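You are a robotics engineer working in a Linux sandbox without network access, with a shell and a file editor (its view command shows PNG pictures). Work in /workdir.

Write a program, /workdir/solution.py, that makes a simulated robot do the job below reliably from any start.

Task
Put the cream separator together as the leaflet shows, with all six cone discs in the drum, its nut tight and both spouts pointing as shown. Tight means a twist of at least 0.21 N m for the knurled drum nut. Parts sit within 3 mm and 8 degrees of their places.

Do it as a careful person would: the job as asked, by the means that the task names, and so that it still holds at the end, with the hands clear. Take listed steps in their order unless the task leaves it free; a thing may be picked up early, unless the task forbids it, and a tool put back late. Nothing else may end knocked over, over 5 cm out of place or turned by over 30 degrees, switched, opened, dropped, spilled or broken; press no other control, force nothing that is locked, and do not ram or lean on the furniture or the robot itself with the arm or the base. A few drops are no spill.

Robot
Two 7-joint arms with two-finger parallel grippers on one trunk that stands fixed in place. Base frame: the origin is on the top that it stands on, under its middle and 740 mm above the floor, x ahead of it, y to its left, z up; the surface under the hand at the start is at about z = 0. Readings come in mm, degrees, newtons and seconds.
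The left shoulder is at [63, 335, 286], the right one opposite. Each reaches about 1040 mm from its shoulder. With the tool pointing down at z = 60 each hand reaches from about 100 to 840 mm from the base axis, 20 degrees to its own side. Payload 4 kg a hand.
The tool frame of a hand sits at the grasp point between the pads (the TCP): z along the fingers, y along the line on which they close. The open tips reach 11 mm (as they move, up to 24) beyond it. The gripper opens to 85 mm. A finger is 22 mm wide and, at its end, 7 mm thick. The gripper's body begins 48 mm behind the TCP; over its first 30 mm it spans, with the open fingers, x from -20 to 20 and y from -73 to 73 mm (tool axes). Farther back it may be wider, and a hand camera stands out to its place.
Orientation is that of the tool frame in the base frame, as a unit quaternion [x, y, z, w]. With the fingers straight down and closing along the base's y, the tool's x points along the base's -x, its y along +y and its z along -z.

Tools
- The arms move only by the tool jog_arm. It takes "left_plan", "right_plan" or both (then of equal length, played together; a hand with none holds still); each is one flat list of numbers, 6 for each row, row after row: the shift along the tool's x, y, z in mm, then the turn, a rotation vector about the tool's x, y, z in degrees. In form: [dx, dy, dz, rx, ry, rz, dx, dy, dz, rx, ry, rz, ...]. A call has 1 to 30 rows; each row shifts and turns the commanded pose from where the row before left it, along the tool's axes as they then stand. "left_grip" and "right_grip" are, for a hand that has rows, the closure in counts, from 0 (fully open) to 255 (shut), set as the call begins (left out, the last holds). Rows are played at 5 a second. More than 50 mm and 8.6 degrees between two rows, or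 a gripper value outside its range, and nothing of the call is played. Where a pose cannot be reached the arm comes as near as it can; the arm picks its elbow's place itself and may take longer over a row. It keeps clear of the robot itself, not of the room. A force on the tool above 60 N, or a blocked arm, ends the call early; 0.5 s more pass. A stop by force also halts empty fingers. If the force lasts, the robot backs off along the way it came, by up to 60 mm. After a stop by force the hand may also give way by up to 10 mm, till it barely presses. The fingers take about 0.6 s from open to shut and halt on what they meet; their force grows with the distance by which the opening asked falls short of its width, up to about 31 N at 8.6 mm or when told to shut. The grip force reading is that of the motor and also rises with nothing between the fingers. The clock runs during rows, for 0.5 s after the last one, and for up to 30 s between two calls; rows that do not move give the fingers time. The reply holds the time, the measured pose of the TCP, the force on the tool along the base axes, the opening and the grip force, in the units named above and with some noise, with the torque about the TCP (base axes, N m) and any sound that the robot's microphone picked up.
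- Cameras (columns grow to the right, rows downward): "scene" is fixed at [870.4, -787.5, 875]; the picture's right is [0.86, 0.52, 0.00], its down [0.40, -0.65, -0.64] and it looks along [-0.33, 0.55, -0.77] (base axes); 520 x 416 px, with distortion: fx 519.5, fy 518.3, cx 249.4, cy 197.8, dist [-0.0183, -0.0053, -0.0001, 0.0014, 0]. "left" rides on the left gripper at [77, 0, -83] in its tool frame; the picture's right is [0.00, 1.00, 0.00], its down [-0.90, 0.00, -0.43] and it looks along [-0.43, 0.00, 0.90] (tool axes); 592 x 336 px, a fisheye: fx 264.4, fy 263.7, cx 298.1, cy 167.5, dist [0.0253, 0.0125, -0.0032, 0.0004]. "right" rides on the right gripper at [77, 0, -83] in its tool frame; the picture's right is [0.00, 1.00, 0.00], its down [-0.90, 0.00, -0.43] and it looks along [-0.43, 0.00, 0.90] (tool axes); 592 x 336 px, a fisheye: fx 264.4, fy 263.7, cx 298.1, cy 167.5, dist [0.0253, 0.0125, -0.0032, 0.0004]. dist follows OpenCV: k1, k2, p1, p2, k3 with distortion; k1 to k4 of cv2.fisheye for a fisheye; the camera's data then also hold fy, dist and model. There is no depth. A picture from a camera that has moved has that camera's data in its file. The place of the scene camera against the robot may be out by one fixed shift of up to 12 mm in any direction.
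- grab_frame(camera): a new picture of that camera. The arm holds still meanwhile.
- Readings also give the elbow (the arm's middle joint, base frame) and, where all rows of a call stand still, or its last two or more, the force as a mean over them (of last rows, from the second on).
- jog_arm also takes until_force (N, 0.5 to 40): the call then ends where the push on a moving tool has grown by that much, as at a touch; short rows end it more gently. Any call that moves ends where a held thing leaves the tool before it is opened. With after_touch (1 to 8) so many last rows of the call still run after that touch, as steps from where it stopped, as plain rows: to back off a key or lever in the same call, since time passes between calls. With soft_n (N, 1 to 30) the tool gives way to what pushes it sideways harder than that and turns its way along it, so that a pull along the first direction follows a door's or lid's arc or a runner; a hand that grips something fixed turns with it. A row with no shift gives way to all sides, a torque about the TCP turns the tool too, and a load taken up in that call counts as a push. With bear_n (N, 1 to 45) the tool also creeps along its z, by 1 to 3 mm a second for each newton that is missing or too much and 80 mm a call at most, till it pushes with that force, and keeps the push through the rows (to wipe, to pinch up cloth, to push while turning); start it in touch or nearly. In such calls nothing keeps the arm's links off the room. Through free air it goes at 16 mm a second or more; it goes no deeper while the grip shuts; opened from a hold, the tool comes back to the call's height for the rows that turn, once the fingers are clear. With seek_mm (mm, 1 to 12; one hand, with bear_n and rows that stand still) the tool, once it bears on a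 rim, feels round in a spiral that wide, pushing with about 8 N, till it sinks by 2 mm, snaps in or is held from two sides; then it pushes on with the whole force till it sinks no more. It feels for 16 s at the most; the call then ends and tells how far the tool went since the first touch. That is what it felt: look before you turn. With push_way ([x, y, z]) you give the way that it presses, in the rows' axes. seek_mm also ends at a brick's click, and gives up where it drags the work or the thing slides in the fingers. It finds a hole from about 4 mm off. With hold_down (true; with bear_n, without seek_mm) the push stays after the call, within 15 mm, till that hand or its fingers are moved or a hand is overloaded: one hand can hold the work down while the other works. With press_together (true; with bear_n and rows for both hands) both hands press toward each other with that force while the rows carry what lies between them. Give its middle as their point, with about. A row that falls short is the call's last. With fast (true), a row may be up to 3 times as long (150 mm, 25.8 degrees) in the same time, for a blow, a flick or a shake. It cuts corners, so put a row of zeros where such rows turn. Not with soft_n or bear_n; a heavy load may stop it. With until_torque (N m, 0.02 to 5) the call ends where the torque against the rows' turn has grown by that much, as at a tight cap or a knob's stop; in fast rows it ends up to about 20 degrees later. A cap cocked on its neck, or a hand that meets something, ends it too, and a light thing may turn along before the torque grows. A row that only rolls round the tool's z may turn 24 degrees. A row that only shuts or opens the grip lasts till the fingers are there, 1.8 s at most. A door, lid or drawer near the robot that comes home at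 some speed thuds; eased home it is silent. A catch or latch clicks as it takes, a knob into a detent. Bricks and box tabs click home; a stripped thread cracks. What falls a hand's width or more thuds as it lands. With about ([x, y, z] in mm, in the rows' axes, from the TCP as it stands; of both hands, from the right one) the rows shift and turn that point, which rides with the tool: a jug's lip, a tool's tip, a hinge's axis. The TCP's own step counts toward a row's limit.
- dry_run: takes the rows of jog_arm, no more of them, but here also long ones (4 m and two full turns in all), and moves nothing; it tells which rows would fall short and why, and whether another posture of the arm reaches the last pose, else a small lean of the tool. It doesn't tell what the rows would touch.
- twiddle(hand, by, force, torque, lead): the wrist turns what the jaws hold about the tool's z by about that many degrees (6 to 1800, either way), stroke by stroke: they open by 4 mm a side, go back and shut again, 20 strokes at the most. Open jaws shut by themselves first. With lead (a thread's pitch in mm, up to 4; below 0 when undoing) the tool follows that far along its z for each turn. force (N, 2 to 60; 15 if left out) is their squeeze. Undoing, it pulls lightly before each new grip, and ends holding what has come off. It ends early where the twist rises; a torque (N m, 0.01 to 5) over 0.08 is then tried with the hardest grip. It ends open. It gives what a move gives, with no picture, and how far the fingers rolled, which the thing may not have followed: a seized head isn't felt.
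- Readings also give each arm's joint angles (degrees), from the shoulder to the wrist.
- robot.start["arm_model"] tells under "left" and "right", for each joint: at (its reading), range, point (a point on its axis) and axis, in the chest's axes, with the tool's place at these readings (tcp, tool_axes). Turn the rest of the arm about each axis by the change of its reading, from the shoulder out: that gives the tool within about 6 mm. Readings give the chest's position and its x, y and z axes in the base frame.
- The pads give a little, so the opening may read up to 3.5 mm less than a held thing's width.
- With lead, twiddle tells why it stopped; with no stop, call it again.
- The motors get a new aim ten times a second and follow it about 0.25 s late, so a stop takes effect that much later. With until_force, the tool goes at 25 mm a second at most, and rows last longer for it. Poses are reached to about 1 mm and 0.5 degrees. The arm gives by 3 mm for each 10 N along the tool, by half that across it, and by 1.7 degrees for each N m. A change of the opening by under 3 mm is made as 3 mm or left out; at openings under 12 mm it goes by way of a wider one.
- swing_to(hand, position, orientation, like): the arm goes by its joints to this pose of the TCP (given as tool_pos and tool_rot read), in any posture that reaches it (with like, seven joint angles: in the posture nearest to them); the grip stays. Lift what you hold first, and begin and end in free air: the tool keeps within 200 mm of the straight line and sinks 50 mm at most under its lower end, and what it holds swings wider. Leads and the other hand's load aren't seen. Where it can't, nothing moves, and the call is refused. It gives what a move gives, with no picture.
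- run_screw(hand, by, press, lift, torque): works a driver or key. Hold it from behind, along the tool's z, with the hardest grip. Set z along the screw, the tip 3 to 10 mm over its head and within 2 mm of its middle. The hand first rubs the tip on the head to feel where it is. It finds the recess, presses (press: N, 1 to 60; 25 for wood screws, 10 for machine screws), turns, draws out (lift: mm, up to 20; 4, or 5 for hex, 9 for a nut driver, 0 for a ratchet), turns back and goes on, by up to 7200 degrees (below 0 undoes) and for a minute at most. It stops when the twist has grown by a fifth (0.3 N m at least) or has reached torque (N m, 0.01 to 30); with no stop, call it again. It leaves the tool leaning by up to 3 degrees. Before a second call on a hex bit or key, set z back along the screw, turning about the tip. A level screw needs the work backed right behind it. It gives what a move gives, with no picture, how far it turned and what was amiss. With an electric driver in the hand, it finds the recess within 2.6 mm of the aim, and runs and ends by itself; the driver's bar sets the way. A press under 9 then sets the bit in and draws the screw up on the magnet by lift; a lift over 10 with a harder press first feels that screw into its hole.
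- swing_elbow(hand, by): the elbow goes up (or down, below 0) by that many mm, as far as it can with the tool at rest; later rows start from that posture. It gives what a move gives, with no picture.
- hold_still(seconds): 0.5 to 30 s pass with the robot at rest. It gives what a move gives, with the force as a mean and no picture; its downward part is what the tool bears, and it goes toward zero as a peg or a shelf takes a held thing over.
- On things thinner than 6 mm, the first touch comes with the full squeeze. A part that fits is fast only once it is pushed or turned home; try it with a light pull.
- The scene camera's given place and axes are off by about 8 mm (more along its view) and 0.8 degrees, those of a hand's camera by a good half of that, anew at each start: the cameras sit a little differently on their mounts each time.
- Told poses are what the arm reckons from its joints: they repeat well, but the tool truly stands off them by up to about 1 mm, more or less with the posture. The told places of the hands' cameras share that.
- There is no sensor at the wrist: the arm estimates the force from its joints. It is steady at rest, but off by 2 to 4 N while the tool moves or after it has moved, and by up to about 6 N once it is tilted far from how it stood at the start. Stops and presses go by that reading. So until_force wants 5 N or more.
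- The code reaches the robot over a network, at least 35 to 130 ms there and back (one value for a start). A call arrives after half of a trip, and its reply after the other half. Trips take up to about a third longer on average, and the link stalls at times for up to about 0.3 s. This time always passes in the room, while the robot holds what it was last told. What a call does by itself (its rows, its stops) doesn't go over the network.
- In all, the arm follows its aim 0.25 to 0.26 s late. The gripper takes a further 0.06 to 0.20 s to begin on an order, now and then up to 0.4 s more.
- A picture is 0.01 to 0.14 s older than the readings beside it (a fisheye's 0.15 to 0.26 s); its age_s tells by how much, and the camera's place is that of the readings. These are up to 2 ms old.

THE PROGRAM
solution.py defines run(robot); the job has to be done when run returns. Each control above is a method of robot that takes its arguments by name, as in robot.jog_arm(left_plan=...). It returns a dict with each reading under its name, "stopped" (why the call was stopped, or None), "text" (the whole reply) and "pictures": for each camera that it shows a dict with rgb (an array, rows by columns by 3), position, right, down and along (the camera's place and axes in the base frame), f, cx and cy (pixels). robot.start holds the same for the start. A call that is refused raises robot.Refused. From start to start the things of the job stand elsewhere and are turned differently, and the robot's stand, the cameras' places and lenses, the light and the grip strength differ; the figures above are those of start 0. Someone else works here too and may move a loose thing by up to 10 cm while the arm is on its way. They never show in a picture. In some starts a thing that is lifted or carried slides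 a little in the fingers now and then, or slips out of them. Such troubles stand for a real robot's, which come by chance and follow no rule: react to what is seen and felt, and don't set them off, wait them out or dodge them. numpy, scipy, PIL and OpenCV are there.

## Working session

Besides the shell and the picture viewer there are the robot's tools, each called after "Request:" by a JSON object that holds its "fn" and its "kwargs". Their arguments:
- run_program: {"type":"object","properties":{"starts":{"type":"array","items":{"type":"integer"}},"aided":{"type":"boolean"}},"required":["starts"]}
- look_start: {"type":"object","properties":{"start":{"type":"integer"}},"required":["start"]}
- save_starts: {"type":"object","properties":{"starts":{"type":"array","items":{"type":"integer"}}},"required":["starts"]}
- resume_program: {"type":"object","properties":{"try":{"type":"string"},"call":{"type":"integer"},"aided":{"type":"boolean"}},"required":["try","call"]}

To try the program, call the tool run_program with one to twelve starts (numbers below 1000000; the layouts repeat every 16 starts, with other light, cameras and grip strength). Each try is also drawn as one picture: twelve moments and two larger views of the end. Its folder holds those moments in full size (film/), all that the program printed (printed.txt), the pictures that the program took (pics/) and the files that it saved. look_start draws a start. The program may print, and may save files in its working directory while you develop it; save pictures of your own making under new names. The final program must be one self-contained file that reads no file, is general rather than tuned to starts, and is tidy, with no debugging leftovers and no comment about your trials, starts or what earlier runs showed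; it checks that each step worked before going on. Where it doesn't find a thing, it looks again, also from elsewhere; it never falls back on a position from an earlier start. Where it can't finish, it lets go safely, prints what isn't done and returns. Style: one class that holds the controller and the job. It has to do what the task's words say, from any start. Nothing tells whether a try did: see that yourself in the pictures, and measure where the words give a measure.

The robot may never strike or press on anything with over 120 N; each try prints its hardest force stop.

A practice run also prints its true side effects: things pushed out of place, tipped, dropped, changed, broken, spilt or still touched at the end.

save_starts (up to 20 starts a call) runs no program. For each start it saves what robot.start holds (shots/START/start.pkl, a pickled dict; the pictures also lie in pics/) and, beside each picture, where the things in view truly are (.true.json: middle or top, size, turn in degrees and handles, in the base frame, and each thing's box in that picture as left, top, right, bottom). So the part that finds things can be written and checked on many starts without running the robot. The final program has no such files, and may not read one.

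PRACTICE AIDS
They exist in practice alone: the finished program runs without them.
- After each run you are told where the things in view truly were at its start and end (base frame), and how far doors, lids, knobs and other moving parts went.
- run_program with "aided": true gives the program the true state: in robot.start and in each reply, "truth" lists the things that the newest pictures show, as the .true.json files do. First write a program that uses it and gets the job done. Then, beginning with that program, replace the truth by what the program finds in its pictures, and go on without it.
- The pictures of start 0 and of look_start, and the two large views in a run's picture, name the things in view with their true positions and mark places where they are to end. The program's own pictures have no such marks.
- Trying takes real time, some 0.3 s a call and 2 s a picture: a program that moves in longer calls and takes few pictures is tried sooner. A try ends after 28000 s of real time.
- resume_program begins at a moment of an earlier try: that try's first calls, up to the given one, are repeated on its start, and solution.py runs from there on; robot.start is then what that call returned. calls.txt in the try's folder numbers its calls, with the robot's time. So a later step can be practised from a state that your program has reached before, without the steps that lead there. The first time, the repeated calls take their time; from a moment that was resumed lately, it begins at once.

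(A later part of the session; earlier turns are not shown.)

```bash
cd /workdir/dev; cat p1_geom.py p2_shapes.py
```

```text
"""Assembles the cream separator from its loose parts, in the leaflet's order.

Every part is described as a few solids. The hand cameras find a part by matching the outline
of those solids to the edges in their pictures: on the table, in the hand and in its place.
Lengths are in mm, angles in degrees, poses are 4 x 4 matrices in the base frame.
"""
import functools
import itertools
from types import SimpleNamespace

import cv2
import numpy as np
from scipy.spatial.transform import Rotation

X, Y, Z = np.eye(3)


# ---------------------------------------------------------------------------------- geometry

def unit(v):
    return v / (np.linalg.norm(v, axis=-1, keepdims=True) + 1e-12)


def wrap(angle):
    return (angle + 180) % 360 - 180


def heading(angle):
    return np.array([np.cos(np.radians(angle)), np.sin(np.radians(angle)), 0.0])


def bearing(v):
    return np.degrees(np.arctan2(v[1], v[0]))


def angle_between(a, b):
    return np.degrees(np.arctan2(np.linalg.norm(np.cross(a, b)), np.dot(a, b)))


def shift(*offset):
    pose = np.eye(4)
    pose[:3, 3] = np.ravel(offset)
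    return pose


def turn(vector, about=(0, 0, 0)):
    """The turn by a rotation vector about a point."""
    pose = np.eye(4)
    pose[:3, :3] = Rotation.from_rotvec(np.array(vector, float), degrees=True).as_matrix()
    pose[:3, 3] = about - pose[:3, :3] @ about
    return pose


def rotation_vector(pose):
    return Rotation.from_matrix(pose[:3, :3]).as_rotvec(degrees=True)


def swing(a, b):
    """The rotation vector of the shortest turn that takes direction a to direction b."""
    normal = np.cross(a, b)
    if np.linalg.norm(normal) < 1e-9:
        normal = np.cross(a, X if abs(a[0]) < 0.9 else Y)
    return unit(normal) * angle_between(a, b)


def inverse(pose):
    return np.linalg.inv(pose)


def apply(pose, points):
    return np.asarray(points, float) @ pose[:3, :3].T + pose[:3, 3]


def tilt_of(pose):
    return angle_between(pose[:3, 2], Z)


def grid(*ranges):
    """All offsets within these (extent, step) ranges along x, y and z."""
    axes = [np.arange(-(extent // step), extent // step + 1) * step for extent, step in ranges]
    return np.stack(np.meshgrid(*axes), -1).reshape(-1, 3).astype(float)


def pointing_down(yaw):
    """The tool's attitude with the fingers down and the camera on the side of that bearing."""
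    return turn(Z * yaw) @ turn(X * 180)


# ---------------------------------------------------------------------------------- solids

def solid(paint, profile, core=(0, 0), at=(0, 0, 0), axis=Z):
    """A closed profile of (radius, height) points, swept round an axis or round a rectangle."""
    profile, core = np.array(profile, float), np.array(core, float)
    pose = shift(at) @ turn(swing(Z, unit(np.array(axis, float))))
    radius = profile[:, 0].max()
    per_quarter = int(np.clip(radius / 2, 2 if core.any() else 4, 16))
    spine, outward = [], []
    for quarter in range(4):
        corner, after = (core * np.sign(heading(90 * q + 45)[:2]) for q in (quarter, quarter + 1))
        straight = int(np.ceil(np.linalg.norm(after - corner) / 4))
        for k in range(per_quarter):
            spine.append(corner)
            outward.append(heading(90 * (quarter + k / per_quarter)))
        for k in range(straight + bool(straight)):
            spine.append(corner + (after - corner) * k / straight)
            outward.append(heading(90 * (quarter + 1)))
    spine, outward = np.pad(spine, ((0, 0), (0, 1))), np.array(outward)

    def sweep(radius_height):
        r, z = np.array(radius_height).T[:, :, None, None]
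        return r * outward + z * Z

    sides = np.roll(profile, -1, axis=0) - profile
    normals = unit(sides)[:, ::-1] * (1, -1)
    before = np.roll(normals, 1, axis=0)
    sharp = ((normals * before).sum(1) < 0.9) & (profile[:, 0] > 0)
    skin = [(start + side * (k + 0.5) / n, normal)
            for start, side, normal in zip(profile, sides, normals)
            for n in [int(np.ceil(np.linalg.norm(side) / 3.5))] for k in range(n)
            if start[0] + abs(side[0]) > 0]
    skin_points, skin_normals = np.array(skin).transpose(1, 0, 2)

    lid = grid((core[0], 3), (core[1], 3), (0, 1)) + Z * profile[:, 1].max()
    cloud = (spine + sweep(skin_points)).reshape(-1, 3)
    low = profile[:, 1].min() - 1
    section = np.zeros((int(4 * (np.ptp(profile[:, 1]) + 2)) + 1, int(4 * radius) + 6), np.uint8)
    cv2.fillPoly(section, [np.round((profile - (0, low)) * 4).astype(np.int32)], 1)
    section = cv2.erode(section, np.ones((5, 5), np.uint8), borderType=cv2.BORDER_REPLICATE)
    return SimpleNamespace(
        paint=paint, pose=pose, profile=profile, core=core, low=low, section=section.astype(bool),
        middle=apply(pose, Z * (low + 1 + np.ptp(profile[:, 1]) / 2)),
        size=np.hypot(radius + np.hypot(*core), np.ptp(profile[:, 1]) / 2),
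        creases=spine + sweep(profile[sharp]), along=np.cross(Z, outward),
        faces=np.array([sweep(before[sharp]), sweep(normals[sharp])]),
        evenly=np.arange(len(spine)) % np.clip(radius // profile[sharp, :1], 1, 4) == 0,
        skin=spine + sweep(skin_points), normals=sweep(skin_normals),
        uphill=sweep(skin_normals[:, ::-1] * (-1, 1)),
        cloud=np.vstack([cloud, (spine + sweep(profile)).reshape(-1, 3), lid[:len(lid) * core.any()]]))


def rod(paint, radius, low, high, **where):
    return solid(paint, [(0, low), (radius, low), (radius, high), (0, high)], **where)


def block(paint, half_x, half_y, low, high, rounding=0.8, **where):
    return rod(paint, rounding, low, high, core=(half_x - rounding, half_y - rounding), **where)


def inside(piece, points):
    """Which points, in the solid's own frame, lie within it."""
    across = np.maximum(np.abs(points[..., :2]) - piece.core, 0)
    rows = np.clip((points[..., 2] - piece.low) * 4 + 0.5, 0, len(piece.section) - 1)
    columns = np.minimum(np.hypot(across[..., 0], across[..., 1]) * 4 + 0.5,
                         piece.section.shape[1] - 1)
    return piece.section[rows.astype(int), columns.astype(int)]


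def hidden(points, eye, bodies):
    """Which points lie behind one of the bodies, each a shape and its pose, seen from the eye."""
    covered = np.zeros(len(points), bool)
    rays = unit(eye - points)
    for shape, pose in bodies:
        for piece in shape:
            offset = apply(pose, piece.middle) - points
            abreast = (offset * rays).sum(1)
            half_chord = np.sqrt(np.maximum(piece.size ** 2 - (offset ** 2).sum(1) + abreast ** 2, 0))
            near = np.flatnonzero((half_chord > 0) & (abreast + half_chord > 1) & ~covered)
            if len(near):
                steps = np.linspace(np.maximum(abreast - half_chord, 1)[near],
                                    (abreast + half_chord)[near], int(piece.size) + 8).T
                march = points[near, None] + steps[..., None] * rays[near, None]
                covered[near] = inside(piece, apply(inverse(pose @ piece.pose), march)).any(1)
    return covered


def outline(shape, pose, eye, others=()):
    """Points and directions of the creases and silhouettes that the eye sees of a shape."""
    points, directions = [], []
    for piece in shape:
        frame = pose @ piece.pose
        local = apply(inverse(frame), eye)
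        sight = local - piece.creases
        facing = ((sight * piece.faces).sum(3) > 0).any(0) & piece.evenly
        found = [piece.creases[facing]]
        along = [np.broadcast_to(piece.along, piece.creases.shape)[facing]]
        side = ((local - piece.skin) * piece.normals).sum(2)
        ring, k = np.nonzero(side * np.roll(side, -1, axis=1) < 0)
        after = (k + 1) % side.shape[1]
        share = (side[ring, k] / (side[ring, k] - side[ring, after]))[:, None]
        found.append(piece.skin[ring, k] * (1 - share) + piece.skin[ring, after] * share)
        along.append(piece.uphill[ring, k])
        points.append(apply(frame, np.vstack(found)))
        directions.append(np.vstack(along) @ frame[:3, :3].T)
    points, directions = np.vstack(points), np.vstack(directions)
    seen = ~hidden(points, eye, [(shape, pose), *others])
    return points[seen], directions[seen]


def merged(bodies):
    """Several bodies as one shape."""
    return [SimpleNamespace(**{**vars(piece), 'pose': pose @ piece.pose, 'middle': apply(pose, piece.middle)})
            for shape, pose in bodies for piece in shape]


def skin_of(shape):
    return np.vstack([apply(piece.pose, piece.cloud) for piece in shape])


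def gap(shape, pose, other):
    """The farthest that a point of a shape lies apart between two poses."""
    points = skin_of(shape)[::20]
    return np.linalg.norm(apply(pose, points) - apply(other, points), axis=1).max()


def raised(pose, height):
    return shift(Z * height) @ pose


def surface(piece, pose, count):
    """About so many points on a solid's surface, with their normals."""
    frame = pose @ piece.pose
    points, normals = piece.skin.reshape(-1, 3), piece.normals.reshape(-1, 3)
    chosen = np.random.default_rng(0).permutation(len(points))[:count]
    return apply(frame, points[chosen]), normals[chosen] @ frame[:3, :3].T


# ---------------------------------------------------------------------------------- the parts

def cup(paint, height, floor=()):
    """The wall that both spouts and the float chamber share: a skirt below and a lip on top."""
    return solid(paint, [(40.3, 0), (43.7, 0), (43.7, height - 6), (39.7, height - 6),
                         (39.7, height - 1), (39.2, height - 0.4), (36.2, height - 0.4),
                         (36.2, height - 10), (40.3, height - 10), *floor])


def pipe(paint, height):
    return rod(paint, 7.9, 0, 59.5, at=(42, 0, height), axis=(1, 0, -0.18))


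SHAPES = {
    'stand': [block('red', 59.5, 74.8, 2.5, 10, rounding=24),
              solid('red', [(0, 10), (44.7, 10), (35.5, 22), (33.5, 28), (32.5, 38), (32.5, 93.6),
                            (46, 93.6), (46, 99.6), (39.6, 99.6), (39.6, 104.4), (37.5, 106.5),
                            (0, 106.5)]),
              rod('pale', 9.1, 106.5, 111.7), block('pale', 3.8, 3.8, 111.7, 123.3),
              rod('red', 16, 28, 50, at=(0, 0, 74.4), axis=X),
              block('pale', 4.3, 4.3, 50, 81.8, at=(0, 0, 74.4), axis=X)],
    'crank': [block('red', 10.5, 10.5, 0, 24.7, rounding=1.3),
              block('red', 25.6, 6.8, 17, 24.8, at=(36.2, 0, 0)),
              solid('black', [(0, 24.8), (6.6, 24.8), (10.7, 31.5), (10.7, 63.8), (6.7, 69),
                              (0, 69)], at=(54, 0, 0))],
    'drum bottom': [solid('pale', [(0, 0), (15, 0), (15, 8), (29, 8), (29, 16), (11, 18),
                                   (11, 31.5), (8, 31.5), (8, 79.7), (6, 83), (0, 83)])],
    'sealing ring': [solid('black', [(24, 0), (29, 0), (29, 4), (24, 4)])],
    'cone disc': [solid('pale', [(22, 0), (24, 0), (24, 1.8), (12.6, 16), (8.6, 16), (8.6, 13.5),
                                  (11, 13.5)])],
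    'drum hood': [solid('pale', [(26, 0), (29.1, 0), (29.1, 28.8), (15.6, 45.3), (15.6, 49.2),
                                  (8.6, 49.2), (8.6, 45), (12, 45), (26, 27)])],
    'drum nut': [solid('yellow', [(8.3, 0), (14.1, 0), (14.1, 12), (8.3, 12)])],
    'skim milk spout': [cup('blue', 68), pipe('blue', 43.6)],
    'cream spout': [cup('yellow', 42, [(40.3, 14), (17.9, 27), (17.9, 25), (40.3, 12)]),
                    pipe('yellow', 20)],
    'float chamber': [cup('pale', 42, [(40.3, 11.7), (26.9, 11.7), (26.9, 16.7), (23, 16.7),
                                        (23, 11.7), (0, 11.7), (0, 9), (40.3, 9)])],
    'float': [solid('red', [(0, 0), (19, 0), (22, 2.6), (22, 10.8), (5.7, 12.4), (5.7, 27),
                            (4.5, 28), (0, 28)])],
    'milk tank': [solid('pale', [(40.3, 0), (43.6, 0), (43.6, 8.6), (66.5, 43.5), (70.3, 53),
                                  (74, 85), (70.6, 85), (67.2, 54), (63.5, 44.5), (42.1, 11.7),
                                  (0, 11.7), (0, 9), (40.3, 9)]),
                  solid('pale', [(5.8, 11.7), (10, 11.7), (10, 29), (5.8, 29)])],
    'tap': [solid('black', [(0, 74.7), (7, 74.7), (10.8, 77.7), (10.8, 90.8), (8.8, 92.8),
                            (0, 92.8)]),
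            rod('pale', 4.7, 0, 74.7)],
    'plinth': [rod('wood', 26.2, -12, 0)],
    'holder': [rod('wood', 14.2, 0, 22)],
    'peg': [solid('wood', [(0, -11), (14, -11), (14, 0), (7.5, 0), (7.5, 23), (0, 23)])],
    'rack': [block('wood', 160, 125, 0, 10, rounding=12)],
    'tray': [block('wood', 165, 155, 0, 10, rounding=12)],
    'leaflet': [block('pale', 160, 210, -1, 0, at=(-93, 0, 131), axis=(131, 0, 93))],
}
ON_RACK = [('rack', np.eye(4)),
           *((kind, shift(-40, 0, 22)) for kind in ('plinth', 'sealing ring')),
           *((kind, shift(-120, 85, 10)) for kind in ('holder', 'tap')),
           *((kind, shift(x, y, 21)) for x in (40, 120) for y in (85, 0, -85)
             for kind in ('peg', 'cone disc'))]
SHAPES['full rack'] = merged((SHAPES[kind], pose) for kind, pose in ON_RACK)
BOARDS, POSTS = ('rack', 'tray'), ('plinth', 'holder', 'peg')
FIXTURES = ('stand', 'full rack', 'tray', 'leaflet')


def tip_reach(opening):
    """How far the fingertips stand beyond the tool's centre point at this opening."""
    return np.sqrt(57.15 ** 2 - (opening / 2 - 5) ** 2) - 32.5


PAD = block('black', 11, 3.35, -36.4, 0, rounding=0.3)
KNUCKLE = block('black', 20, 18, -70, -27)


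def fingers(tool, opening, piece=PAD):
    """Both pads, or both knuckles, as bodies."""
    aside = opening / 2 + piece.core[1] + piece.profile[1, 0] + (0.3 if piece is PAD else 2)
    return [([piece], tool @ shift(0, side * aside, tip_reach(opening))) for side in (-1, 1)]
```

```bash
cd /workdir/dev; cat p3_vision.py p3b_search.py
```

```text
# ---------------------------------------------------------------------------------- pictures

def project(view, points):
    local = apply(inverse(view.pose), points)
    k = view.distortion
    if view.fisheye:
        radius = np.hypot(local[..., 0], local[..., 1]) + 1e-9
        angle = np.arctan2(radius, local[..., 2])
        scale = angle * np.polyval([*k[::-1], 1], np.minimum(angle, 1.5) ** 2) / radius
    else:
        scale = 1 / np.maximum(local[..., 2], 1)
        squared = np.minimum((local[..., :2] ** 2).sum(-1) * scale ** 2, 1)
        scale = scale * np.polyval([k[4], k[1], k[0], 1], squared)
    return local[..., :2] * scale[..., None] * view.focal + view.centre


def in_picture(view, pixels, margin=3):
    rows, columns = view.image.shape[:2]
    within = ((pixels >= margin) & (pixels < (columns - margin, rows - margin))).all(-1)
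    return within & (np.linalg.norm(pixels - view.centre, axis=-1) < 290 - margin)


def sample(image, pixels):
    """The image's values at an array of pixels with two leading dimensions."""
    return cv2.remap(image, pixels.astype(np.float32), None, cv2.INTER_LINEAR,
                     borderMode=cv2.BORDER_REPLICATE)


def edge_strength(view, pixels, normals):
    """How clear an edge runs across the normals at these pixels: its contrast and 0 to 1."""
    gx, gy = (sample(gradient, pixels) for gradient in view.gradients)
    nx, ny = normals[:, None, :1], normals[:, None, 1:]
    across = np.linalg.norm(gx * nx + gy * ny, axis=2)
    excess = np.maximum(across - np.linalg.norm(gx * ny - gy * nx, axis=2), 0) ** 2
    return across, excess / (excess + 6 ** 2)


def traced(view, shape, pose, others=()):
    """The visible outline: its points, their pixels, and the outline's normals in the picture."""
    points, directions = outline(shape, pose, view.pose[:3, 3], [*others, *view.hand_bodies])
    pixels = project(view, points)
    tangents = project(view, points + directions * 0.5) - pixels
    keep = in_picture(view, pixels)
    return points[keep], pixels[keep], unit(tangents[keep])[:, ::-1] * (1, -1)


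def edges_near(view, shape, pose, reach, others=()):
    """For each outline point, the edges within reach pixels to either side of it."""
    points, pixels, normals = traced(view, shape, pose, others)
    if not len(points):
        return None
    steps = np.arange(-reach - 0.5, reach + 0.6, 0.5)
    contrast, strength = edge_strength(view, pixels[:, None] + steps[:, None] * normals[:, None],
                                       normals)
    left, middle, right = contrast[:, :-2], contrast[:, 1:-1], contrast[:, 2:]
    peak = (middle > left) & (middle >= right)
    offsets = steps[1:-1] + peak * 0.25 * (right - left) / np.maximum(2 * middle - left - right, 1e-6)
    moved = project(view, points[:, None] + 0.1 * np.eye(3)) - pixels[:, None]
    return SimpleNamespace(points=points, offsets=offsets, strength=strength[:, 1:-1] * peak,
                           slope=10 * (moved * normals[:, None]).sum(2))


def motion_rows(edges, frame):
    """How each point's offset follows a small shift along a frame's axes and a turn about them."""
    turning = np.radians(np.cross(edges.points - frame[:3, 3], edges.slope))
    return np.hstack([edges.slope @ frame[:3, :3], turning @ frame[:3, :3]])


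def motion(step):
    return shift(step[:3]) @ turn(step[3:6])


def align(rows, edges, reach, spread, wanted):
    """The step that lays the outline on its edges, drawn toward wanted within spread."""
    offsets = np.vstack([e.offsets for e in edges])
    strength = np.vstack([e.strength for e in edges])
    prior = np.diag(1 / np.square(spread))
    step = np.zeros(rows.shape[1])
    for width in np.geomspace(max(reach / 2, 0.7), 0.7, 8):
        miss = offsets - (rows @ step)[:, None]
        weights = strength * np.exp(-0.5 * (miss / width) ** 2)
        total = weights.sum(1)
        aim = (weights * offsets).sum(1) / (total + 1e-9)
        weighted = rows.T * total / (total + 0.3) / (2 + width) ** 2
        step = np.linalg.solve(weighted @ rows + prior, weighted @ aim + prior @ wanted)
    support = (strength * np.exp(-0.5 * (offsets - (rows @ step)[:, None]) ** 2 / 0.8 ** 2)).max(1)
    return step, support


def refine(views, shape, pose, spread, others=(), reaches=(5, 3, 2), frame=None):
    """The pose that fits the views best, and the share of its outline that lies on edges.

    spread tells how far it is likely to be off: along the frame's x, y, z and about them.
    """
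    frame = shift(apply(pose, shape[0].middle)) if frame is None else frame
    within, moved, score = inverse(frame) @ pose, np.zeros(6), 0.0
    for reach in reaches:
        edges = [e for e in (edges_near(v, shape, pose, reach, others) for v in views) if e]
        if sum(len(e.points) for e in edges) < 15:
            return pose, 0.0
        rows = np.vstack([motion_rows(e, frame @ shift(moved[:3])) for e in edges])
        step, support = align(rows, edges, reach, spread, -moved)
        moved += step
        pose, score = frame @ motion(moved) @ within, support.mean()
    return pose, score


def slide(views, shape, pose, offsets, others=()):
    """How well the outline lies on edges when it is shifted by each of the offsets."""
    total, count = np.zeros(len(offsets)), 0
    for view in views:
        points, _, normals = traced(view, shape, pose, others)
        every = max(1, len(points) // 120)
        points, normals = points[::every], normals[::every]
        if len(points):
            pixels = project(view, points[:, None] + offsets)
            total += (edge_strength(view, pixels, normals)[1] * in_picture(view, pixels)).sum(0)
            count += len(points)
    return total / max(count, 30)


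CAMERA_PITCH = 25.5
MOUNT = shift(77, 0, -83) @ turn(-Y * CAMERA_PITCH) @ turn(Z * 90)


def make_view(picture, camera_pose, tool=None, opening=85):
    image = cv2.GaussianBlur(picture['rgb'].astype(np.float32), (0, 0), 0.7)
    return SimpleNamespace(
        wood=np.median(tones(image[60:190:4, 120:470:4]), axis=(0, 1)),
        image=image, pose=camera_pose, tool=tool, opening=opening,
        gradients=[cv2.Sobel(image, -1, dx, 1 - dx, scale=1 / 8) for dx in (1, 0)],
        focal=np.array([picture['f'], picture['fy']]), centre=np.array([picture['cx'], picture['cy']]),
        distortion=np.array(picture['dist']), fisheye=picture['model'] == 'fisheye',
        hand_bodies=[] if tool is None else fingers(tool, opening) + fingers(tool, opening, KNUCKLE))


def told_pose(picture):
    pose = shift(picture['position'])
    axes = np.array([picture['right'], picture['down'], picture['along']]).T
    pose[:3, :3] = Rotation.from_matrix(axes).as_matrix()
    return pose



def without_hand(view):
    return SimpleNamespace(**{**vars(view), 'hand_bodies': []})


def mount_from_pads(views):
    """The hand camera's mount, roughly: the finger pads are at known places in the tool."""
    offsets = grid((9, 0.75), (9, 0.75), (20, 2))
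    scores = sum(slide([without_hand(view)], *pad, offsets @ view.pose[:3, :3].T)
                 for view in views for pad in fingers(view.tool, view.opening))
    return MOUNT @ shift(-offsets[scores.argmax()])


def calibrate(views, stand, mount):
    """The hand camera's mount and the stand's pose, from views at several wrist angles."""
    spread = (3, 3, 6, 0.35, 0.35, 0.2, 20, 20, 0.3, 0.03, 0.03, 10)
    height = stand[2, 3]
    for reach in (5, 3, 2, 2):
        rows, edges = [], []
        for view in views:
            view.pose = view.tool @ mount
            sights = [(without_hand(view), *pad, 0) for pad in fingers(view.tool, view.opening)]
            for source, shape, pose, loose in [*sights, (view, SHAPES['stand'], stand, 1)]:
                found = edges_near(source, shape, pose, reach)
                if found:
                    edges.append(found)
                    rows.append(np.hstack([-motion_rows(found, view.pose),
                                           loose * motion_rows(found, stand)]))
        off = inverse(mount) @ MOUNT
        wanted = np.r_[off[:3, 3], rotation_vector(off), 0, 0, height - stand[2, 3], 0, 0, 0]
        step, support = align(np.vstack(rows), edges, reach, spread, wanted)
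        mount, stand = mount @ motion(step[:6]), stand @ motion(step[6:])
    return mount, stand, support.mean()

# ---------------------------------------------------------------------------------- searching

DIRECTIONS = 8
PAINTS = ('red', 'blue', 'yellow', 'black', 'pale')
FLAT, TIPPED = (4, 4, 0.3, 0.03, 0.03, 5), (4, 4, 1.5, 3, 3, 5)
CELL, MAP_CORNER, MAP_SIZE = 2, np.array([130, -760]), (340, 710)


def cells_of(points):
    return tuple(np.clip((points[:, :2] - MAP_CORNER) / CELL + 0.5, 0,
                         np.subtract(MAP_SIZE, 1)).astype(int).T)


def height_map(bodies, margin):
    """The height of the bodies over the table top, each grown sideways by the margin."""
    heights = np.zeros(MAP_SIZE, np.float32)
    for shape, pose in bodies:
        points = apply(pose, skin_of(shape))
        np.maximum.at(heights, cells_of(points), points[:, 2])
    size = 2 * round(margin / CELL) + 1
    return cv2.dilate(heights, cv2.getStructuringElement(cv2.MORPH_ELLIPSE, (size, size)))


def headroom(heights, tool, points):
    """How far the points, which ride with the tool, stay above everything beneath them."""
    points = apply(tool, points)
    return (points[:, 2] - heights[cells_of(points)]).min()


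def tones(image):
    """Redness, blueness and brightness on a scale that the exposure only shifts."""
    red, green, blue = np.moveaxis(np.log(image + 8), -1, 0)
    return np.stack([red - green, blue - green, (red + green + blue) / 3], -1)


def paint_shares(view, colours):
    """How much these colours look like each of the paints, against the wood round them."""
    red, blue, bright = np.moveaxis(tones(colours) - view.wood, -1, 0)
    shares = [np.minimum(red - 0.08, blue + red + 0.05 - 0.15) / 0.15,
              np.minimum(blue - 0.15, -red - 0.1) / 0.1,
              np.minimum((-blue - 0.08) / 0.15, (0.15 - red) / 0.1),
              np.minimum((-bright - 0.45) / 0.4, (0.4 - np.abs(red)) / 0.2),
              np.minimum(blue - 0.04, 0.02 - red) / 0.07 * (bright > -0.1) * (red > -0.2)]
    return np.clip(shares, 0, 1)


def open_pixels(view, bodies):
    """Which pixels show neither the camera's own hand nor one of the bodies."""
    mask = np.ones(view.image.shape[:2], np.uint8)
    for group, margin in ((view.hand_bodies, 11), (bodies, 5)):
        for shape, pose in group:
            for piece in shape:
                pixels = project(view, apply(pose, skin_of([piece])[::3])).astype(np.int32)
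                cv2.fillConvexPoly(mask, cv2.convexHull(pixels), 0)
        mask = cv2.erode(mask, np.ones((margin, margin), np.uint8))
    return mask


def layers_of(views, bodies):
    """A function that gives, for a height, maps of the edges and paints that would lie there.

    The bodies are known already, and are left out.
    """
    xs, ys = (corner + CELL * np.arange(size) for corner, size in zip(MAP_CORNER, MAP_SIZE))
    masks = [open_pixels(view, bodies) for view in views]
    angles = np.arange(DIRECTIONS)[:, None, None] * np.float32(2 * np.pi / DIRECTIONS)

    @functools.cache
    def layer(height):
        total = np.zeros((DIRECTIONS + len(PAINTS), len(xs), len(ys)), np.float32)
        weights = np.full(total.shape[1:], 0.01, np.float32)
        for view, mask in zip(views, masks):
            near = slice(*np.searchsorted(ys, view.pose[1, 3] + np.array([-330, 330])))
            if near.stop - near.start < 3:
                continue
            points = np.stack(np.meshgrid(xs, ys[near], [height], indexing='ij'), -1)[:, :, 0]
            pixels = project(view, points)
            weight = unit(view.pose[:3, 3] - points)[..., 2] ** 4
            weight *= in_picture(view, pixels) * sample(mask, pixels)
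            plan = sample(view.image, pixels)
            gx, gy = (cv2.Sobel(plan, -1, 1 - k, k, scale=1 / 8) for k in (1, 0))
            xx, yy, xy = ((a * b).sum(2) for a, b in ((gx, gx), (gy, gy), (gx, gy)))
            across = np.sqrt(np.abs((xx + yy) / 2 + (xx - yy) / 2 * np.cos(angles) + xy * np.sin(angles)))
            excess = np.maximum(across - np.roll(across, DIRECTIONS // 2, axis=0), 0) ** 2
            edges = [e - cv2.blur(e, (11, 11)) for e in excess / (excess + 8 ** 2)]
            total[:, :, near] += weight * np.concatenate([edges, paint_shares(view, plan)])
            weights[:, near] += weight
        return (total / weights * 100).astype(np.int8)

    return layer


def painted(shape, pose, eye, others=()):
    """Points on a shape's coloured faces that the eye sees, and the numbers of their paints."""
    points, paints = [np.zeros((0, 3))], []
    for piece in shape:
        if piece.paint in PAINTS:
            spots, normals = surface(piece, pose, 150)
            spots = spots[(unit(eye - spots) * normals).sum(1) > 0.3]
            points.append(spots[~hidden(spots, eye, [(shape, pose), *others])][:25])
            paints += [PAINTS.index(piece.paint)] * len(points[-1])
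    return np.vstack(points), np.array(paints, int)


def candidates(layer, shape, attitudes, free, count=8):
    """The likeliest poses of a shape in the free cells of the map.

    Each attitude is a pose at the origin and the yaws by which it is tried.
    """
    rows, columns = MAP_SIZE
    best, which, poses = np.full(MAP_SIZE, -1, np.float32), np.zeros(MAP_SIZE, int), []
    for rest, yaws in attitudes:
        eye = apply(rest, shape[0].middle) + 3000 * Z
        edges, directions = (
            np.vstack([a[::len(a) // 70 + 1] for a in arrays])
            for arrays in zip(*(outline([piece], rest, eye, [(shape, rest)]) for piece in shape)))
        spots, paints = painted(shape, rest, eye)
        for yaw in yaws:
            normals = np.round((bearing(directions.T) + yaw + 90) / 180 * DIRECTIONS).astype(int)
            score = np.zeros(MAP_SIZE, np.float32)
            for points, maps, weight in ((edges, normals % DIRECTIONS, 1),
                                         (spots, paints + DIRECTIONS, 0.2)):
                total = np.zeros(MAP_SIZE, np.int16)
                cells = np.round(apply(turn(Z * yaw), points) / (CELL, CELL, 5)).astype(int)
                for (i, j, level), k in zip(cells, maps):
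                    part = layer(5 * level)[k, max(i, 0):rows + min(i, 0), max(j, 0):columns + min(j, 0)]
                    total[max(-i, 0):rows - max(i, 0), max(-j, 0):columns - max(j, 0)] += part
                score += total * np.float32(weight / max(len(points), 1))
            which[score > best] = len(poses)
            best = np.maximum(best, score)
            poses.append(turn(Z * yaw) @ rest)
    best[~free] = -1
    for _ in range(count):
        row, column = (int(c) for c in np.unravel_index(best.argmax(), MAP_SIZE))
        yield shift(*(MAP_CORNER + (row * CELL, column * CELL)), 0) @ poses[which[row, column]]
        cv2.circle(best, (column, row), 10, -1, -1)


def paint_match(views, shape, pose, others=()):
    """The share of a shape's coloured faces that show their paint in the views."""
    shares = []
    for view in views:
        points, paints = painted(shape, pose, view.pose[:3, 3], [*others, *view.hand_bodies])
        pixels = project(view, points)
        seen = in_picture(view, pixels)
        if seen.any():
            colours = sample(view.image, pixels[None, seen])[0]
            shares += list(paint_shares(view, colours)[paints[seen], np.arange(seen.sum())])
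    return np.mean(shares) if shares else 0.0


def own_up(pose):
    """The direction of that axis of a thing which points upward."""
    axis = np.abs(pose[2, :3]).argmax()
    return pose[:3, axis] * np.sign(pose[2, axis])


def attitudes(kind):
    """The ways in which a thing may stand on the table or on a board, as candidates wants them."""
    level, all_round = np.eye(4), range(0, 360, 6)
    if kind in FIXTURES:
        return [(level, all_round if kind == 'stand' else np.arange(-15, 15.1, 1.5))]
    skin = skin_of(SHAPES[kind])

    def resting(pose, floor):
        return raised(pose, floor - apply(pose, skin)[:, 2].min())

    if kind == 'crank' or 'spout' in kind:
        return [(resting(turn(X * 90 * (kind == 'crank')), floor), all_round) for floor in (0, 10)]
    foot = np.hypot(*skin[skin[:, 2] < 0.1, :2].T).max()
    tilts = np.degrees(np.arcsin(np.minimum(10 / foot / np.array([2.6, 1.8, 1.25]), 0.55)))
    return [*((resting(level, floor), [0]) for floor in (0, 10)),
            *((resting(turn(Y * tilt), 0), range(0, 360, 45)) for tilt in tilts)]


def rests(shape, pose, ground):
    """The ways in which a shape can rest about there: as given, level, or over a board's edge."""
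    skin = skin_of(shape)
    pivot = apply(pose, skin.mean(0))

    def lowered(attitude):
        return raised(attitude, -headroom(ground, attitude, skin))

    level = lowered(turn(swing(own_up(pose), Z), pivot) @ pose)
    found = [pose] + [level] * bool(np.abs(level - pose).max() > 0.6 or is_tipped(pose))
    points = apply(level, skin)
    borne = points[:, 2] < ground[cells_of(points)] + 6
    if points[:, 2].min() > 0.5 and not ground[cells_of(points)].all():
        away = unit((pivot - points[borne].mean(0)) * (1, 1, 0))
        for tilt in range(2, 40, 2):
            tipped = lowered(turn(np.cross(Z, away) * tilt, pivot) @ level)
            if apply(tipped, skin)[:, 2].min() < 0.5:
                return [*found, tipped]
    return found


def is_tipped(pose):
    return angle_between(own_up(pose), Z) > 1


def nearest_views(views, pose):
    return sorted(views, key=lambda view: np.linalg.norm((view.pose - pose)[:2, 3]))[:2]


def other_attitudes(views, kind, guess, others):
    """The three likeliest poses of a thing about where a guess has it, in whatever attitude."""
    shape, offsets = SHAPES[kind], grid((15, 1.5), (15, 1.5), (0, 1))
    middle = skin_of(shape).mean(0)
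    poses = [turn(Z * yaw) @ rest for rest, yaws in attitudes(kind) for yaw in yaws]
    poses = [shift((apply(guess, middle) - apply(pose, middle)) * (1, 1, 0)) @ pose for pose in poses]
    poses = sorted(poses, key=lambda pose: np.linalg.norm(rotation_vector(inverse(guess) @ pose)))[:26]
    scores = np.array([slide(nearest_views(views, guess), shape, pose, offsets, others) for pose in poses])
    return [shift(offsets[scores[k].argmax()]) @ poses[k] for k in np.argsort(-scores.max(1))[:3]]


def best_of(*fits):
    return max(fits, key=lambda fit: fit[1])


def best_fit(views, kind, guesses, ground, others):
    """The pose near one of the guesses in which a thing fits the views best, and its score."""
    shape, fits = SHAPES[kind], []
    for guess in guesses:
        nearest = nearest_views(views, guess)
        for pose in [guess] if kind in FIXTURES else rests(shape, guess, ground):
            tipped = is_tipped(pose)
            pose, score = refine(nearest, shape, pose, TIPPED if tipped else FLAT, others, (4, 3, 2))
            if tipped:
                beneath = ground[cells_of(apply(pose, skin_of(shape) * 1.15))]
                score -= 0.03 if np.ptp(beneath) > 5 else 0.1
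            fits.append((pose, score + 0.2 * paint_match(nearest, shape, pose, others)))
    return best_of(*fits)


def nudged(views, shape, pose, others, offsets, turns=((0, 0, 0),)):
    """The best of the poses that one of the turns about its origin and one of the offsets give."""
    poses = [turn(vector, pose[:3, 3]) @ pose for vector in turns]
    scores = np.array([slide(views, shape, turned, offsets, others) for turned in poses])
    which, where = np.unravel_index(scores.argmax(), scores.shape)
    return shift(offsets[where]) @ poses[which]


def aimed(views, kind, pose, others):
    """A spout's pose, turned about its axis so that its pipe fits best, and how well that shows."""
    body, piece = SHAPES[kind]
    others, near = [([body], pose), *others], grid((1.5, 0.75), (1.5, 0.75), (0, 1))

    def merit(turned):
        return (slide(views, [piece], turned, near, others).max()
                + paint_match(views, [piece], turned, others))

    pose = max((pose @ turn(Z * yaw) for yaw in range(0, 360, 3)), key=merit)
    pose, score = refine(views, [piece], pose, (0.1, 0.1, 0.5, 0.1, 0.1, 3), others, (4, 3, 2), pose)
    share = paint_match(views, [piece], pose, others)
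    return pose, score + 0.2 * share if share > 0.18 else share
```

```bash
cd /workdir/dev; cat p4_arm.py; sed -n 1,330p p5_job.py
```

```text
# ---------------------------------------------------------------------------------- the arms

HANDS = ('right', 'left')
SIDE = {'right': -1, 'left': 1}
SHOULDER = {hand: np.array([62, 335 * SIDE[hand], 286.0]) for hand in HANDS}
UPPER_ARM, FOREARM, HAND = 421, 314, 310
FELL_SHORT = ('out of reach', 'would meet', 'was blocked', 'leant on')


def elbow_for(hand, tool):
    """The highest place of the elbow for a tool pose, and the wrist's place."""
    wrist = tool[:3, 3] - HAND * tool[:3, 2]
    span = wrist - SHOULDER[hand]
    length = np.linalg.norm(span)
    along = min((length ** 2 + UPPER_ARM ** 2 - FOREARM ** 2) / (2 * length), UPPER_ARM)
    upward = unit(Z - span * span[2] / length ** 2)
    return (SHOULDER[hand] + along * span / length + np.sqrt(UPPER_ARM ** 2 - along ** 2) * upward,
            wrist)


def slack(hand, tool):
    """How far the arm stays within its limits at a tool pose, roughly in degrees."""
    elbow, wrist = elbow_for(hand, tool)
    length = np.linalg.norm(wrist - SHOULDER[hand])
    forearm = (wrist - elbow) @ tool[:3, :3]
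    bend = angle_between(forearm, Z)
    twist = abs(bearing(forearm)) if tool[2, 2] < -0.75 else 0
    return min((724 - length) / 2, (length - 260) / 2, 113 - bend, bend - 12, 160 - twist)


def outward(hand, place):
    """The bearing of a place from the shoulder: the yaw at which the wrist is least twisted."""
    return bearing(place - SHOULDER[hand])


def within_reach(hand, tool, limit):
    """The tool's pose, drawn toward the middle of the arm's range by up to limit if it lies beyond."""
    for _ in range(limit // 3):
        if slack(hand, tool) > 0:
            break
        toward = SHOULDER[hand] + 480 * heading(outward(hand, tool[:3, 3])) - tool[:3, 3]
        tool = shift(3 * unit(toward * (1, 1, 0))) @ tool
    return tool


def straight_way(hand, start, goal, step):
    """Poses from start to goal, one for each row; the wrist turns the way round that it can."""
    def coordinates(tool):
        lean = swing(-Z, tool[:3, 2])
        middle = outward(hand, elbow_for(hand, tool)[1])
        yaw = bearing((turn(-lean) @ tool)[:3, 0])
        return np.r_[tool[:3, 3], lean, middle + wrap(yaw - middle)]

    first = coordinates(start)
    change = coordinates(goal) - first
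    turning = np.linalg.norm(change[3:6]) + abs(change[6])
    count = max(1, int(np.ceil(max(np.linalg.norm(change[:3]) / step, turning / 8.2))))
    return [shift(c[:3]) @ turn(c[3:6]) @ pointing_down(c[6])
            for c in first + np.outer(np.arange(1, count + 1) / count, change)]


def rows_along(poses):
    return [np.r_[change[:3, 3], rotation_vector(change)]
            for change in (inverse(a) @ b for a, b in zip(poses, poses[1:]))]


def rolls(angle):
    """Rows that turn the tool about its own axis."""
    count = int(abs(angle) // 20) + 1
    return [np.r_[0, 0, 0, 0, 0, angle / count]] * count


def arm_points(hand, tool):
    """Points along the underside of the upper arm and the forearm."""
    elbow, wrist = elbow_for(hand, tool)
    return np.vstack([np.linspace(SHOULDER[hand], elbow, 24)[4:], np.linspace(elbow, wrist, 12)]) - 58 * Z


@functools.lru_cache(32)
def hand_points(opening):
    """Points all over the fingers, the gripper, its camera and the wrist, in the tool's frame."""
    tip, half = tip_reach(opening), opening / 2
    boxes = [((-11, half, tip - 12), (11, half + 7, tip), 5),
             ((-14, half, tip - 30), (14, half + 15, tip - 12), 9),
             ((-20, half, -48), (20, half + 28, tip - 30), 13),
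             ((-20, 0, -78), (20, 50 + 0.27 * opening, -48), 14),
             ((40, 0, -100), (92, 15, -66), 15),
             ((-40, 0, -100), (40, 40, -78), 16), ((-44, 0, -310), (44, 44, -140), 30)]
    points = np.vstack([
        np.stack(np.meshgrid(*(np.linspace(a, b, int((b - a) / step) + 2) for a, b in zip(low, high))),
                 -1).reshape(-1, 3) for low, high, step in boxes])
    return np.vstack([points, points * (1, -1, 1)])

# ---------------------------------------------------------------------------------- the job

def grip_of(width, tips, leans=(0,), wall=0, slant=0, spacing=15, to_seat=True, awkward=0, swivel=3):
    """A way to grip a part: the width between the fingers, and the height of their tips on it.

    leans: by how much the hand may lean. wall, slant: the radius and slope of a pinched wall.
    spacing: the angle between grasps. to_seat: whether the fingers have room at the seat.
    swivel: by how much a picture may find the part turned between the pads.
    """
    return SimpleNamespace(**locals())


def step_of(kind, seat, entry, *grips, yaw=None, drop=0, proud=0, leeway=2.5):
    """One step of the leaflet.

    seat: the part's height on the stand. entry: how far above that it meets what guides it.
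    yaw: its turn against the stand, if that matters. drop: how far above its seat it is let go.
    proud: how far above its seat it stays till it is screwed down.
    leeway: how far from its seat it may seem to be afterwards.
    """
    return SimpleNamespace(kind=kind, seat=shift(0, 0, seat) @ turn(Z * (yaw or 0)), entry=entry,
                           grips=grips, round=yaw is None, drop=drop, proud=proud, leeway=leeway, way=-Z)


LEANS = (0, 8, -8, 16, -16, 24, -24)
LEAFLET = [
    SimpleNamespace(kind='crank', seat=shift(50, 0, 74.4) @ turn(Y * 90), entry=32,
                    grips=[grip_of(7.9, 21, (28, 22, 34))], round=False, drop=0, proud=0, leeway=2.5, way=-X),
    step_of('drum bottom', 111.7, 12, grip_of(16, 57, LEANS)),
    step_of('sealing ring', 127.7, 68, grip_of(56, -8, spacing=30), drop=9.5),
    *(step_of('cone disc', 132 + 4.55 * k, 63 - 4.55 * k, grip_of(48, -3), drop=max(5 - 4 * k, 1.5), leeway=4)
      for k in range(6)),
    step_of('drum hood', 131.7, 63, grip_of(58.2, 10, LEANS[:5])),
    step_of('drum nut', 181, 14, grip_of(28.2, 2, (0, 11, -11, 22, -22, 33, -33), spacing=5), proud=8.1),
    step_of('skim milk spout', 99.6, 95, grip_of(79.4, 62.5),
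            grip_of(8.9, 50, LEANS, wall=39.2, to_seat=False), yaw=230),
    step_of('cream spout', 161.6, 33, grip_of(8.9, 29, LEANS[:5], wall=39.2),
            grip_of(79.4, 36.5, awkward=8), yaw=310),
    step_of('float chamber', 197.6, 6, grip_of(8.9, 24, LEANS, wall=39.2), grip_of(79.4, 36.5, awkward=8)),
    step_of('float', 209.3, 31, grip_of(11.4, 15, LEANS)),
    step_of('milk tank', 233.6, 6, grip_of(5.5, 60, LEANS[:5], wall=69.4, slant=6.3)),
    step_of('tap', 245.3, 18, grip_of(21.6, 77, LEANS, swivel=0.1)),
]
LOOSE_PARTS = ('skim milk spout', 'cream spout', 'milk tank', 'float chamber', 'crank', 'float',
               'drum hood', 'drum bottom', 'drum nut')
TOURS = [[*(('left', 610, y, 0) for y in (80, 250, 420)),
          *(('right', 610, y, 0) for y in (-600, -430, -260, -90))],
         [('right', 500, -200, -90), ('right', 500, -330, 90), ('right', 500, -520, 90),
          ('left', 500, 150, 90), ('left', 500, 330, -90)]]
PARKED = {hand: shift(470, SIDE[hand] * 450, 300) @ pointing_down(0) for hand in HANDS}
PARKED_JOINTS = {hand: [-16 * SIDE[hand], 22, 0, 80, 0, 78, -16 * SIDE[hand]] for hand in HANDS}
SURE, CLEAR = 0.46, 0.6
NUT_PITCH, NUT_STROKE, NUT_TORQUE = 1.5, 260, 0.3
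NO_WAY = -100
SECOND_AIMS = np.array([(0, 0), (0, 0), (1.3, 0), (-1.3, 0), (0, 1.1), (0, -1.1)])


def grasps(step):
    """The ways to hold a part: the grip, the tool's pose in the part's frame, and how awkward it is."""
    for grip in step.grips:
        behind = shift(0, 0, -tip_reach(grip.width))
        for lean in grip.leans:
            if step.kind == 'crank':
                lying = shift(0, 0, 20.9) @ turn(Z * 180) @ turn(X * 90)
                corner = shift(-23.5, 0, -5) @ pointing_down(0) @ turn(-Y * lean) @ shift(-11, 0, 0)
                yield grip, lying @ corner @ behind, abs(lean - grip.leans[0])
                continue
            aside = np.sign(lean) * min(abs(lean) / 3, 4)
            tips = grip.tips + (11 - abs(aside)) * np.sin(np.radians(abs(lean)))
            for side, spin in itertools.product((-1, 1) if grip.wall else (0,), range(-165, 195, grip.spacing)):
                pipe_hidden, pipe_in_the_way = abs(spin) > 105, side and abs(spin + 90 * side) < 40
                if step.round or not (pipe_hidden or pipe_in_the_way):
                    place = turn(Z * spin) @ shift(0, side * grip.wall, tips) @ turn(-X * side * grip.slant)
                    grasp = place @ pointing_down(0) @ turn(Y * lean) @ shift(aside, 0, 0) @ behind
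                    yield grip, grasp, abs(lean) + grip.awkward


def misfit(shape, pose, seat):
    """How far a part is from its seat, in mm; a turn by 1.6 degrees counts as one."""
    skin = skin_of(shape)
    middle = (skin.min(0) + skin.max(0)) / 2
    return max(np.linalg.norm(apply(pose, middle) - apply(seat, middle)),
               np.linalg.norm(rotation_vector(inverse(seat) @ pose)) / 1.6)


class Assembler:
    """Drives both arms and puts the separator together."""

    def __init__(self, robot):
        self.robot, self.state = robot, robot.start
        self.mount = dict.fromkeys(HANDS, MOUNT)
        self.hand = 'left'
        self.stand = None
        self.things = []
        self.fitted = []
        self.load = None
        self.released = None
        self.last_seen = {}
        self.tried = []

    # ------------------------------------------------------------------ what is known

    def tool(self, hand=None):
        hand = hand or self.hand
        pose = shift(self.state[f'{hand}_tool_pos'])
        pose[:3, :3] = Rotation.from_quat(self.state[f'{hand}_tool_rot']).as_matrix()
        return pose

    def opening(self):
        return self.state[f'{self.hand}_opening']

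    def holds(self, grip):
        return max(grip.width - 5, 1.2) < self.opening() < grip.width + 2.5

    def known(self, kind):
        return next((thing for thing in self.things if thing.kind == kind), None)

    def remember(self, kind, pose):
        self.things.append(SimpleNamespace(kind=kind, pose=pose))

    def forget(self, thing):
        self.things = [other for other in self.things if other is not thing]
        self.last_seen[thing.kind] = thing.pose[:3, 3]

    def machine(self):
        """The stand and the parts that are on it, as bodies."""
        if self.stand is None:
            return []
        return [(SHAPES['stand'], self.stand),
                *((SHAPES[step.kind], self.stand @ step.seat) for step in self.fitted)]

    def bodies(self, but=None, without=()):
        return self.machine() + [(SHAPES[thing.kind], thing.pose) for thing in self.things
                                 if thing is not but and thing.kind not in without]

    def ground(self):
        """The height map of the flat tops that a part can stand on."""
        tops = [(SHAPES[thing.kind], thing.pose) for thing in self.things if thing.kind in BOARDS]
        tops += [(shape[:1], pose) for shape, pose in self.machine()[:1]]
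        return cv2.morphologyEx(height_map(tops, 0), cv2.MORPH_CLOSE, np.ones((3, 3)))

    # ------------------------------------------------------------------ moving

    def play(self, rows, opening=None, **options):
        """Plays the rows; tells whether they ran to their end."""
        if opening is not None:
            options[f'{self.hand}_grip'] = int(np.clip(round((85.3 - opening) / 0.3345), 0, 255))
        for first in range(0, len(rows), 30):
            options[f'{self.hand}_plan'] = np.ravel(rows[first:first + 30]).tolist()
            self.state = self.robot.jog_arm(**options)
            if self.state['stopped'] or any(words in self.state['text'] for words in FELL_SHORT):
                return False
        return True

    def move(self, *goals, step=45, rest=0, **options):
        poses = [self.tool()]
        for goal in goals:
            poses += straight_way(self.hand, poses[-1], goal, step)
        return self.play(rows_along(poses) + [np.zeros(6)] * rest, **options)

    def settle(self, goal):
        for _ in range(2):
            change = inverse(self.tool()) @ goal
            if np.linalg.norm(change[:3, 3]) < 0.7 and np.linalg.norm(rotation_vector(change)) < 0.6:
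                break
            self.move(goal, step=20, rest=1)

    def push(self, goal, way, force):
        """Goes toward the goal till something resists; tells how far it stays short."""
        self.move(goal, step=5, until_force=force)
        return (goal - self.tool())[:3, 3] @ way

    def bear_down(self, force, rows, **options):
        return self.play(rows, bear_n=force, push_way=(-Z @ self.tool()[:3, :3]).tolist(), **options)

    def set_fingers(self, opening):
        self.play([np.zeros(6)], opening)

    def travel(self, goal, opening=None):
        """Takes the tool and its load to the goal, over everything on the way."""
        points = hand_points(self.opening())
        if opening is not None:
            points = np.vstack([points, hand_points(opening)])
        if self.load:
            points = np.vstack([points, apply(self.load.held, skin_of(SHAPES[self.load.kind])[::5])])
        start = self.tool()
        heights = height_map(self.bodies(), 16)
        way = [start, *straight_way(self.hand, start, goal, 44)]
        needed = np.array([pose[2, 3] + 22 - headroom(heights, pose, points) for pose in way])
        needed = np.maximum(needed, np.maximum(np.r_[needed[1:], 0], np.r_[0, needed[:-1]]))
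        needed = np.maximum(needed, [pose[2, 3] for pose in way])
        levels = np.minimum(np.maximum.accumulate(needed), np.maximum.accumulate(needed[::-1])[::-1])
        way = [within_reach(self.hand, raised(pose, level - pose[2, 3]), 12) for pose, level in zip(way, levels)]
        way = way[int(levels[0] < start[2, 3] + 1):] + [goal] * int(np.abs(way[-1] - goal).max() > 0.01)
        if not self.move(*way, step=49, rest=1, opening=opening):
            raise RuntimeError(f'the {self.hand} arm was stopped on its way')

    def park(self):
        if SIDE[self.hand] * self.tool()[1, 3] < 400 or self.tool()[2, 3] < 280:
            self.travel(PARKED[self.hand])

    def unfold(self):
        """Swings the arm to its parking place, into the elbow-up posture that all plans assume."""
        pose = PARKED[self.hand]
        self.state = self.robot.swing_to(
            hand=self.hand, position=pose[:3, 3].tolist(), like=PARKED_JOINTS[self.hand],
            orientation=Rotation.from_matrix(pose[:3, :3]).as_quat().tolist())

    def use(self, hand):
        """Makes this the working hand, in a good posture and with the other one out of its way."""
        if hand != self.hand:
            self.park()
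            self.hand = hand
        sagging = elbow_for(hand, self.tool())[0][2] - self.state[f'{hand}_elbow'][2]
        if sagging > 25 or self.state[f'{hand}_joint angles'][5] < 0:
            self.park()
            self.unfold()

    # ------------------------------------------------------------------ seeing

    def look(self):
        picture = self.robot.grab_frame(camera=self.hand)['pictures'][self.hand]
        tool = told_pose(picture) @ inverse(MOUNT)
        tool[:3, 3] = self.tool()[:3, 3]
        view = make_view(picture, tool @ self.mount[self.hand], tool, self.opening())
        view.hand = self.hand
        return view

    def view_from(self, hand, tool):
        """A view from about this pose: higher or nearer where the things or the reach ask for it."""
        self.use(hand)
        heights, points = height_map(self.bodies(), 20), hand_points(85)
        for _ in range(30):
            tool = raised(tool, max(25 - headroom(heights, tool, points), 0))
            if slack(hand, tool) > 0:
                self.travel(tool, 85.3)
                break
            tool = within_reach(hand, tool, 12)
        return self.look()

    def tour(self, stations):
        return [self.view_from(hand, shift(x, y, 300) @ pointing_down(yaw)) for hand, x, y, yaw in stations]

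    def sightings(self, views, kind):
        """Where the views may show a thing, with the scores, the likeliest first."""
        free = np.ones(MAP_SIZE, bool)
        if kind not in FIXTURES:
            taken = height_map(self.bodies(without=['leaflet']), 6)
            free = cv2.morphologyEx(taken, cv2.MORPH_CLOSE, np.ones((9, 9))) <= 12
            free &= height_map([(SHAPES['leaflet'], self.known('leaflet').pose)], 14) == 0
        free[:60] = False
        ground, others, fits = self.ground(), self.bodies(without=BOARDS), []
        for guess in candidates(layers_of(views, others), SHAPES[kind], attitudes(kind), free):
            guesses = [guess] if kind in FIXTURES else other_attitudes(views, kind, guess, others)
            fits.append(best_fit(views, kind, guesses, ground, others))
            if fits[-1][1] > CLEAR:
                break
        return sorted(fits, key=lambda fit: -fit[1])

    def look_closer(self, kind, guess, thing=None):
        """Fits a thing to two views from low over the place where it seems to be."""
        place = guess[:3, 3] * (1, 1, 0) + 150 * Z
        hand = max(HANDS, key=lambda hand: min(slack(hand, shift(place) @ pointing_down(0)), 10)
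                   + SIDE[hand] * (place[1] - self.stand[1, 3]) / 100)
        views = [self.view_from(hand, shift(place) @ pointing_down(outward(hand, place) + turned))
                 for turned in (-45, 45)]
        others = self.bodies(thing, BOARDS)
        guesses = [guess, *other_attitudes(views, kind, guess, others)]
        return best_fit(views, kind, guesses, self.ground(), others)

    def spot(self, views, kind):
        """The pose of a thing if the views show it; doubtful sightings get a closer look."""
        for pose, score in self.sightings(views, kind):
            if 0.3 < score < 0.55 and kind not in FIXTURES:
                pose, score = self.look_closer(kind, pose)
            if score > SURE:
                return pose
        return None

    def search(self, kind):
        """Looks for a thing: first about where it was last, then all over, then from elsewhere."""
        tours = TOURS
        if kind in self.last_seen:
            y = self.last_seen[kind][1]
            tours = [sorted(TOURS[0], key=lambda station: abs(station[2] - y))[:2], *TOURS]
        for stations in tours:
            pose = self.spot(self.tour(stations), kind)
            if pose is not None:
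                return pose
        raise LookupError(f'the {kind} is nowhere to be seen')

    def calibrate_camera(self):
        """Views the stand at three turns of the wrist, which tells how the camera is mounted."""
        middle = outward(self.hand, self.stand[:3, 3])
        place = self.stand[:3, 3] - 25 * heading(middle) + 195 * Z
        views = []
        for turned in (-120, 0, 120):
            self.travel(shift(place) @ pointing_down(middle + turned))
            views.append(self.look())
        guess = nudged(views, SHAPES['stand'], self.stand, (), grid((10, 1), (10, 1), (0, 1)))
        self.mount[self.hand], self.stand, score = calibrate(views, guess, self.mount[self.hand])
        return score

    def survey(self):
        """Finds the stand, calibrates both hand cameras on it, then finds all the rest."""
        self.stand, self.things = None, []
        for self.hand in HANDS:
            self.unfold()
        views = self.tour(TOURS[0])
        for hand in HANDS:
            self.mount[hand] = mount_from_pads([view for view in views if view.hand == hand])
        for view in views:
            view.pose = view.tool @ self.mount[view.hand]
        self.stand = self.spot(views, 'stand')
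        if self.stand is None:
            self.stand = self.search('stand')
        for hand in HANDS:
            self.use(hand)
            self.calibrate_camera()
        for view in views:
            view.pose = view.tool @ self.mount[view.hand]
        for kind in FIXTURES[1:] + LOOSE_PARTS:
            pose = self.spot(views, kind)
            if pose is None:
                pose = self.search(kind)
            for name, offset in ON_RACK if kind == 'full rack' else [(kind, np.eye(4))]:
                self.remember(name, pose @ offset)

    def locate(self, thing):
```

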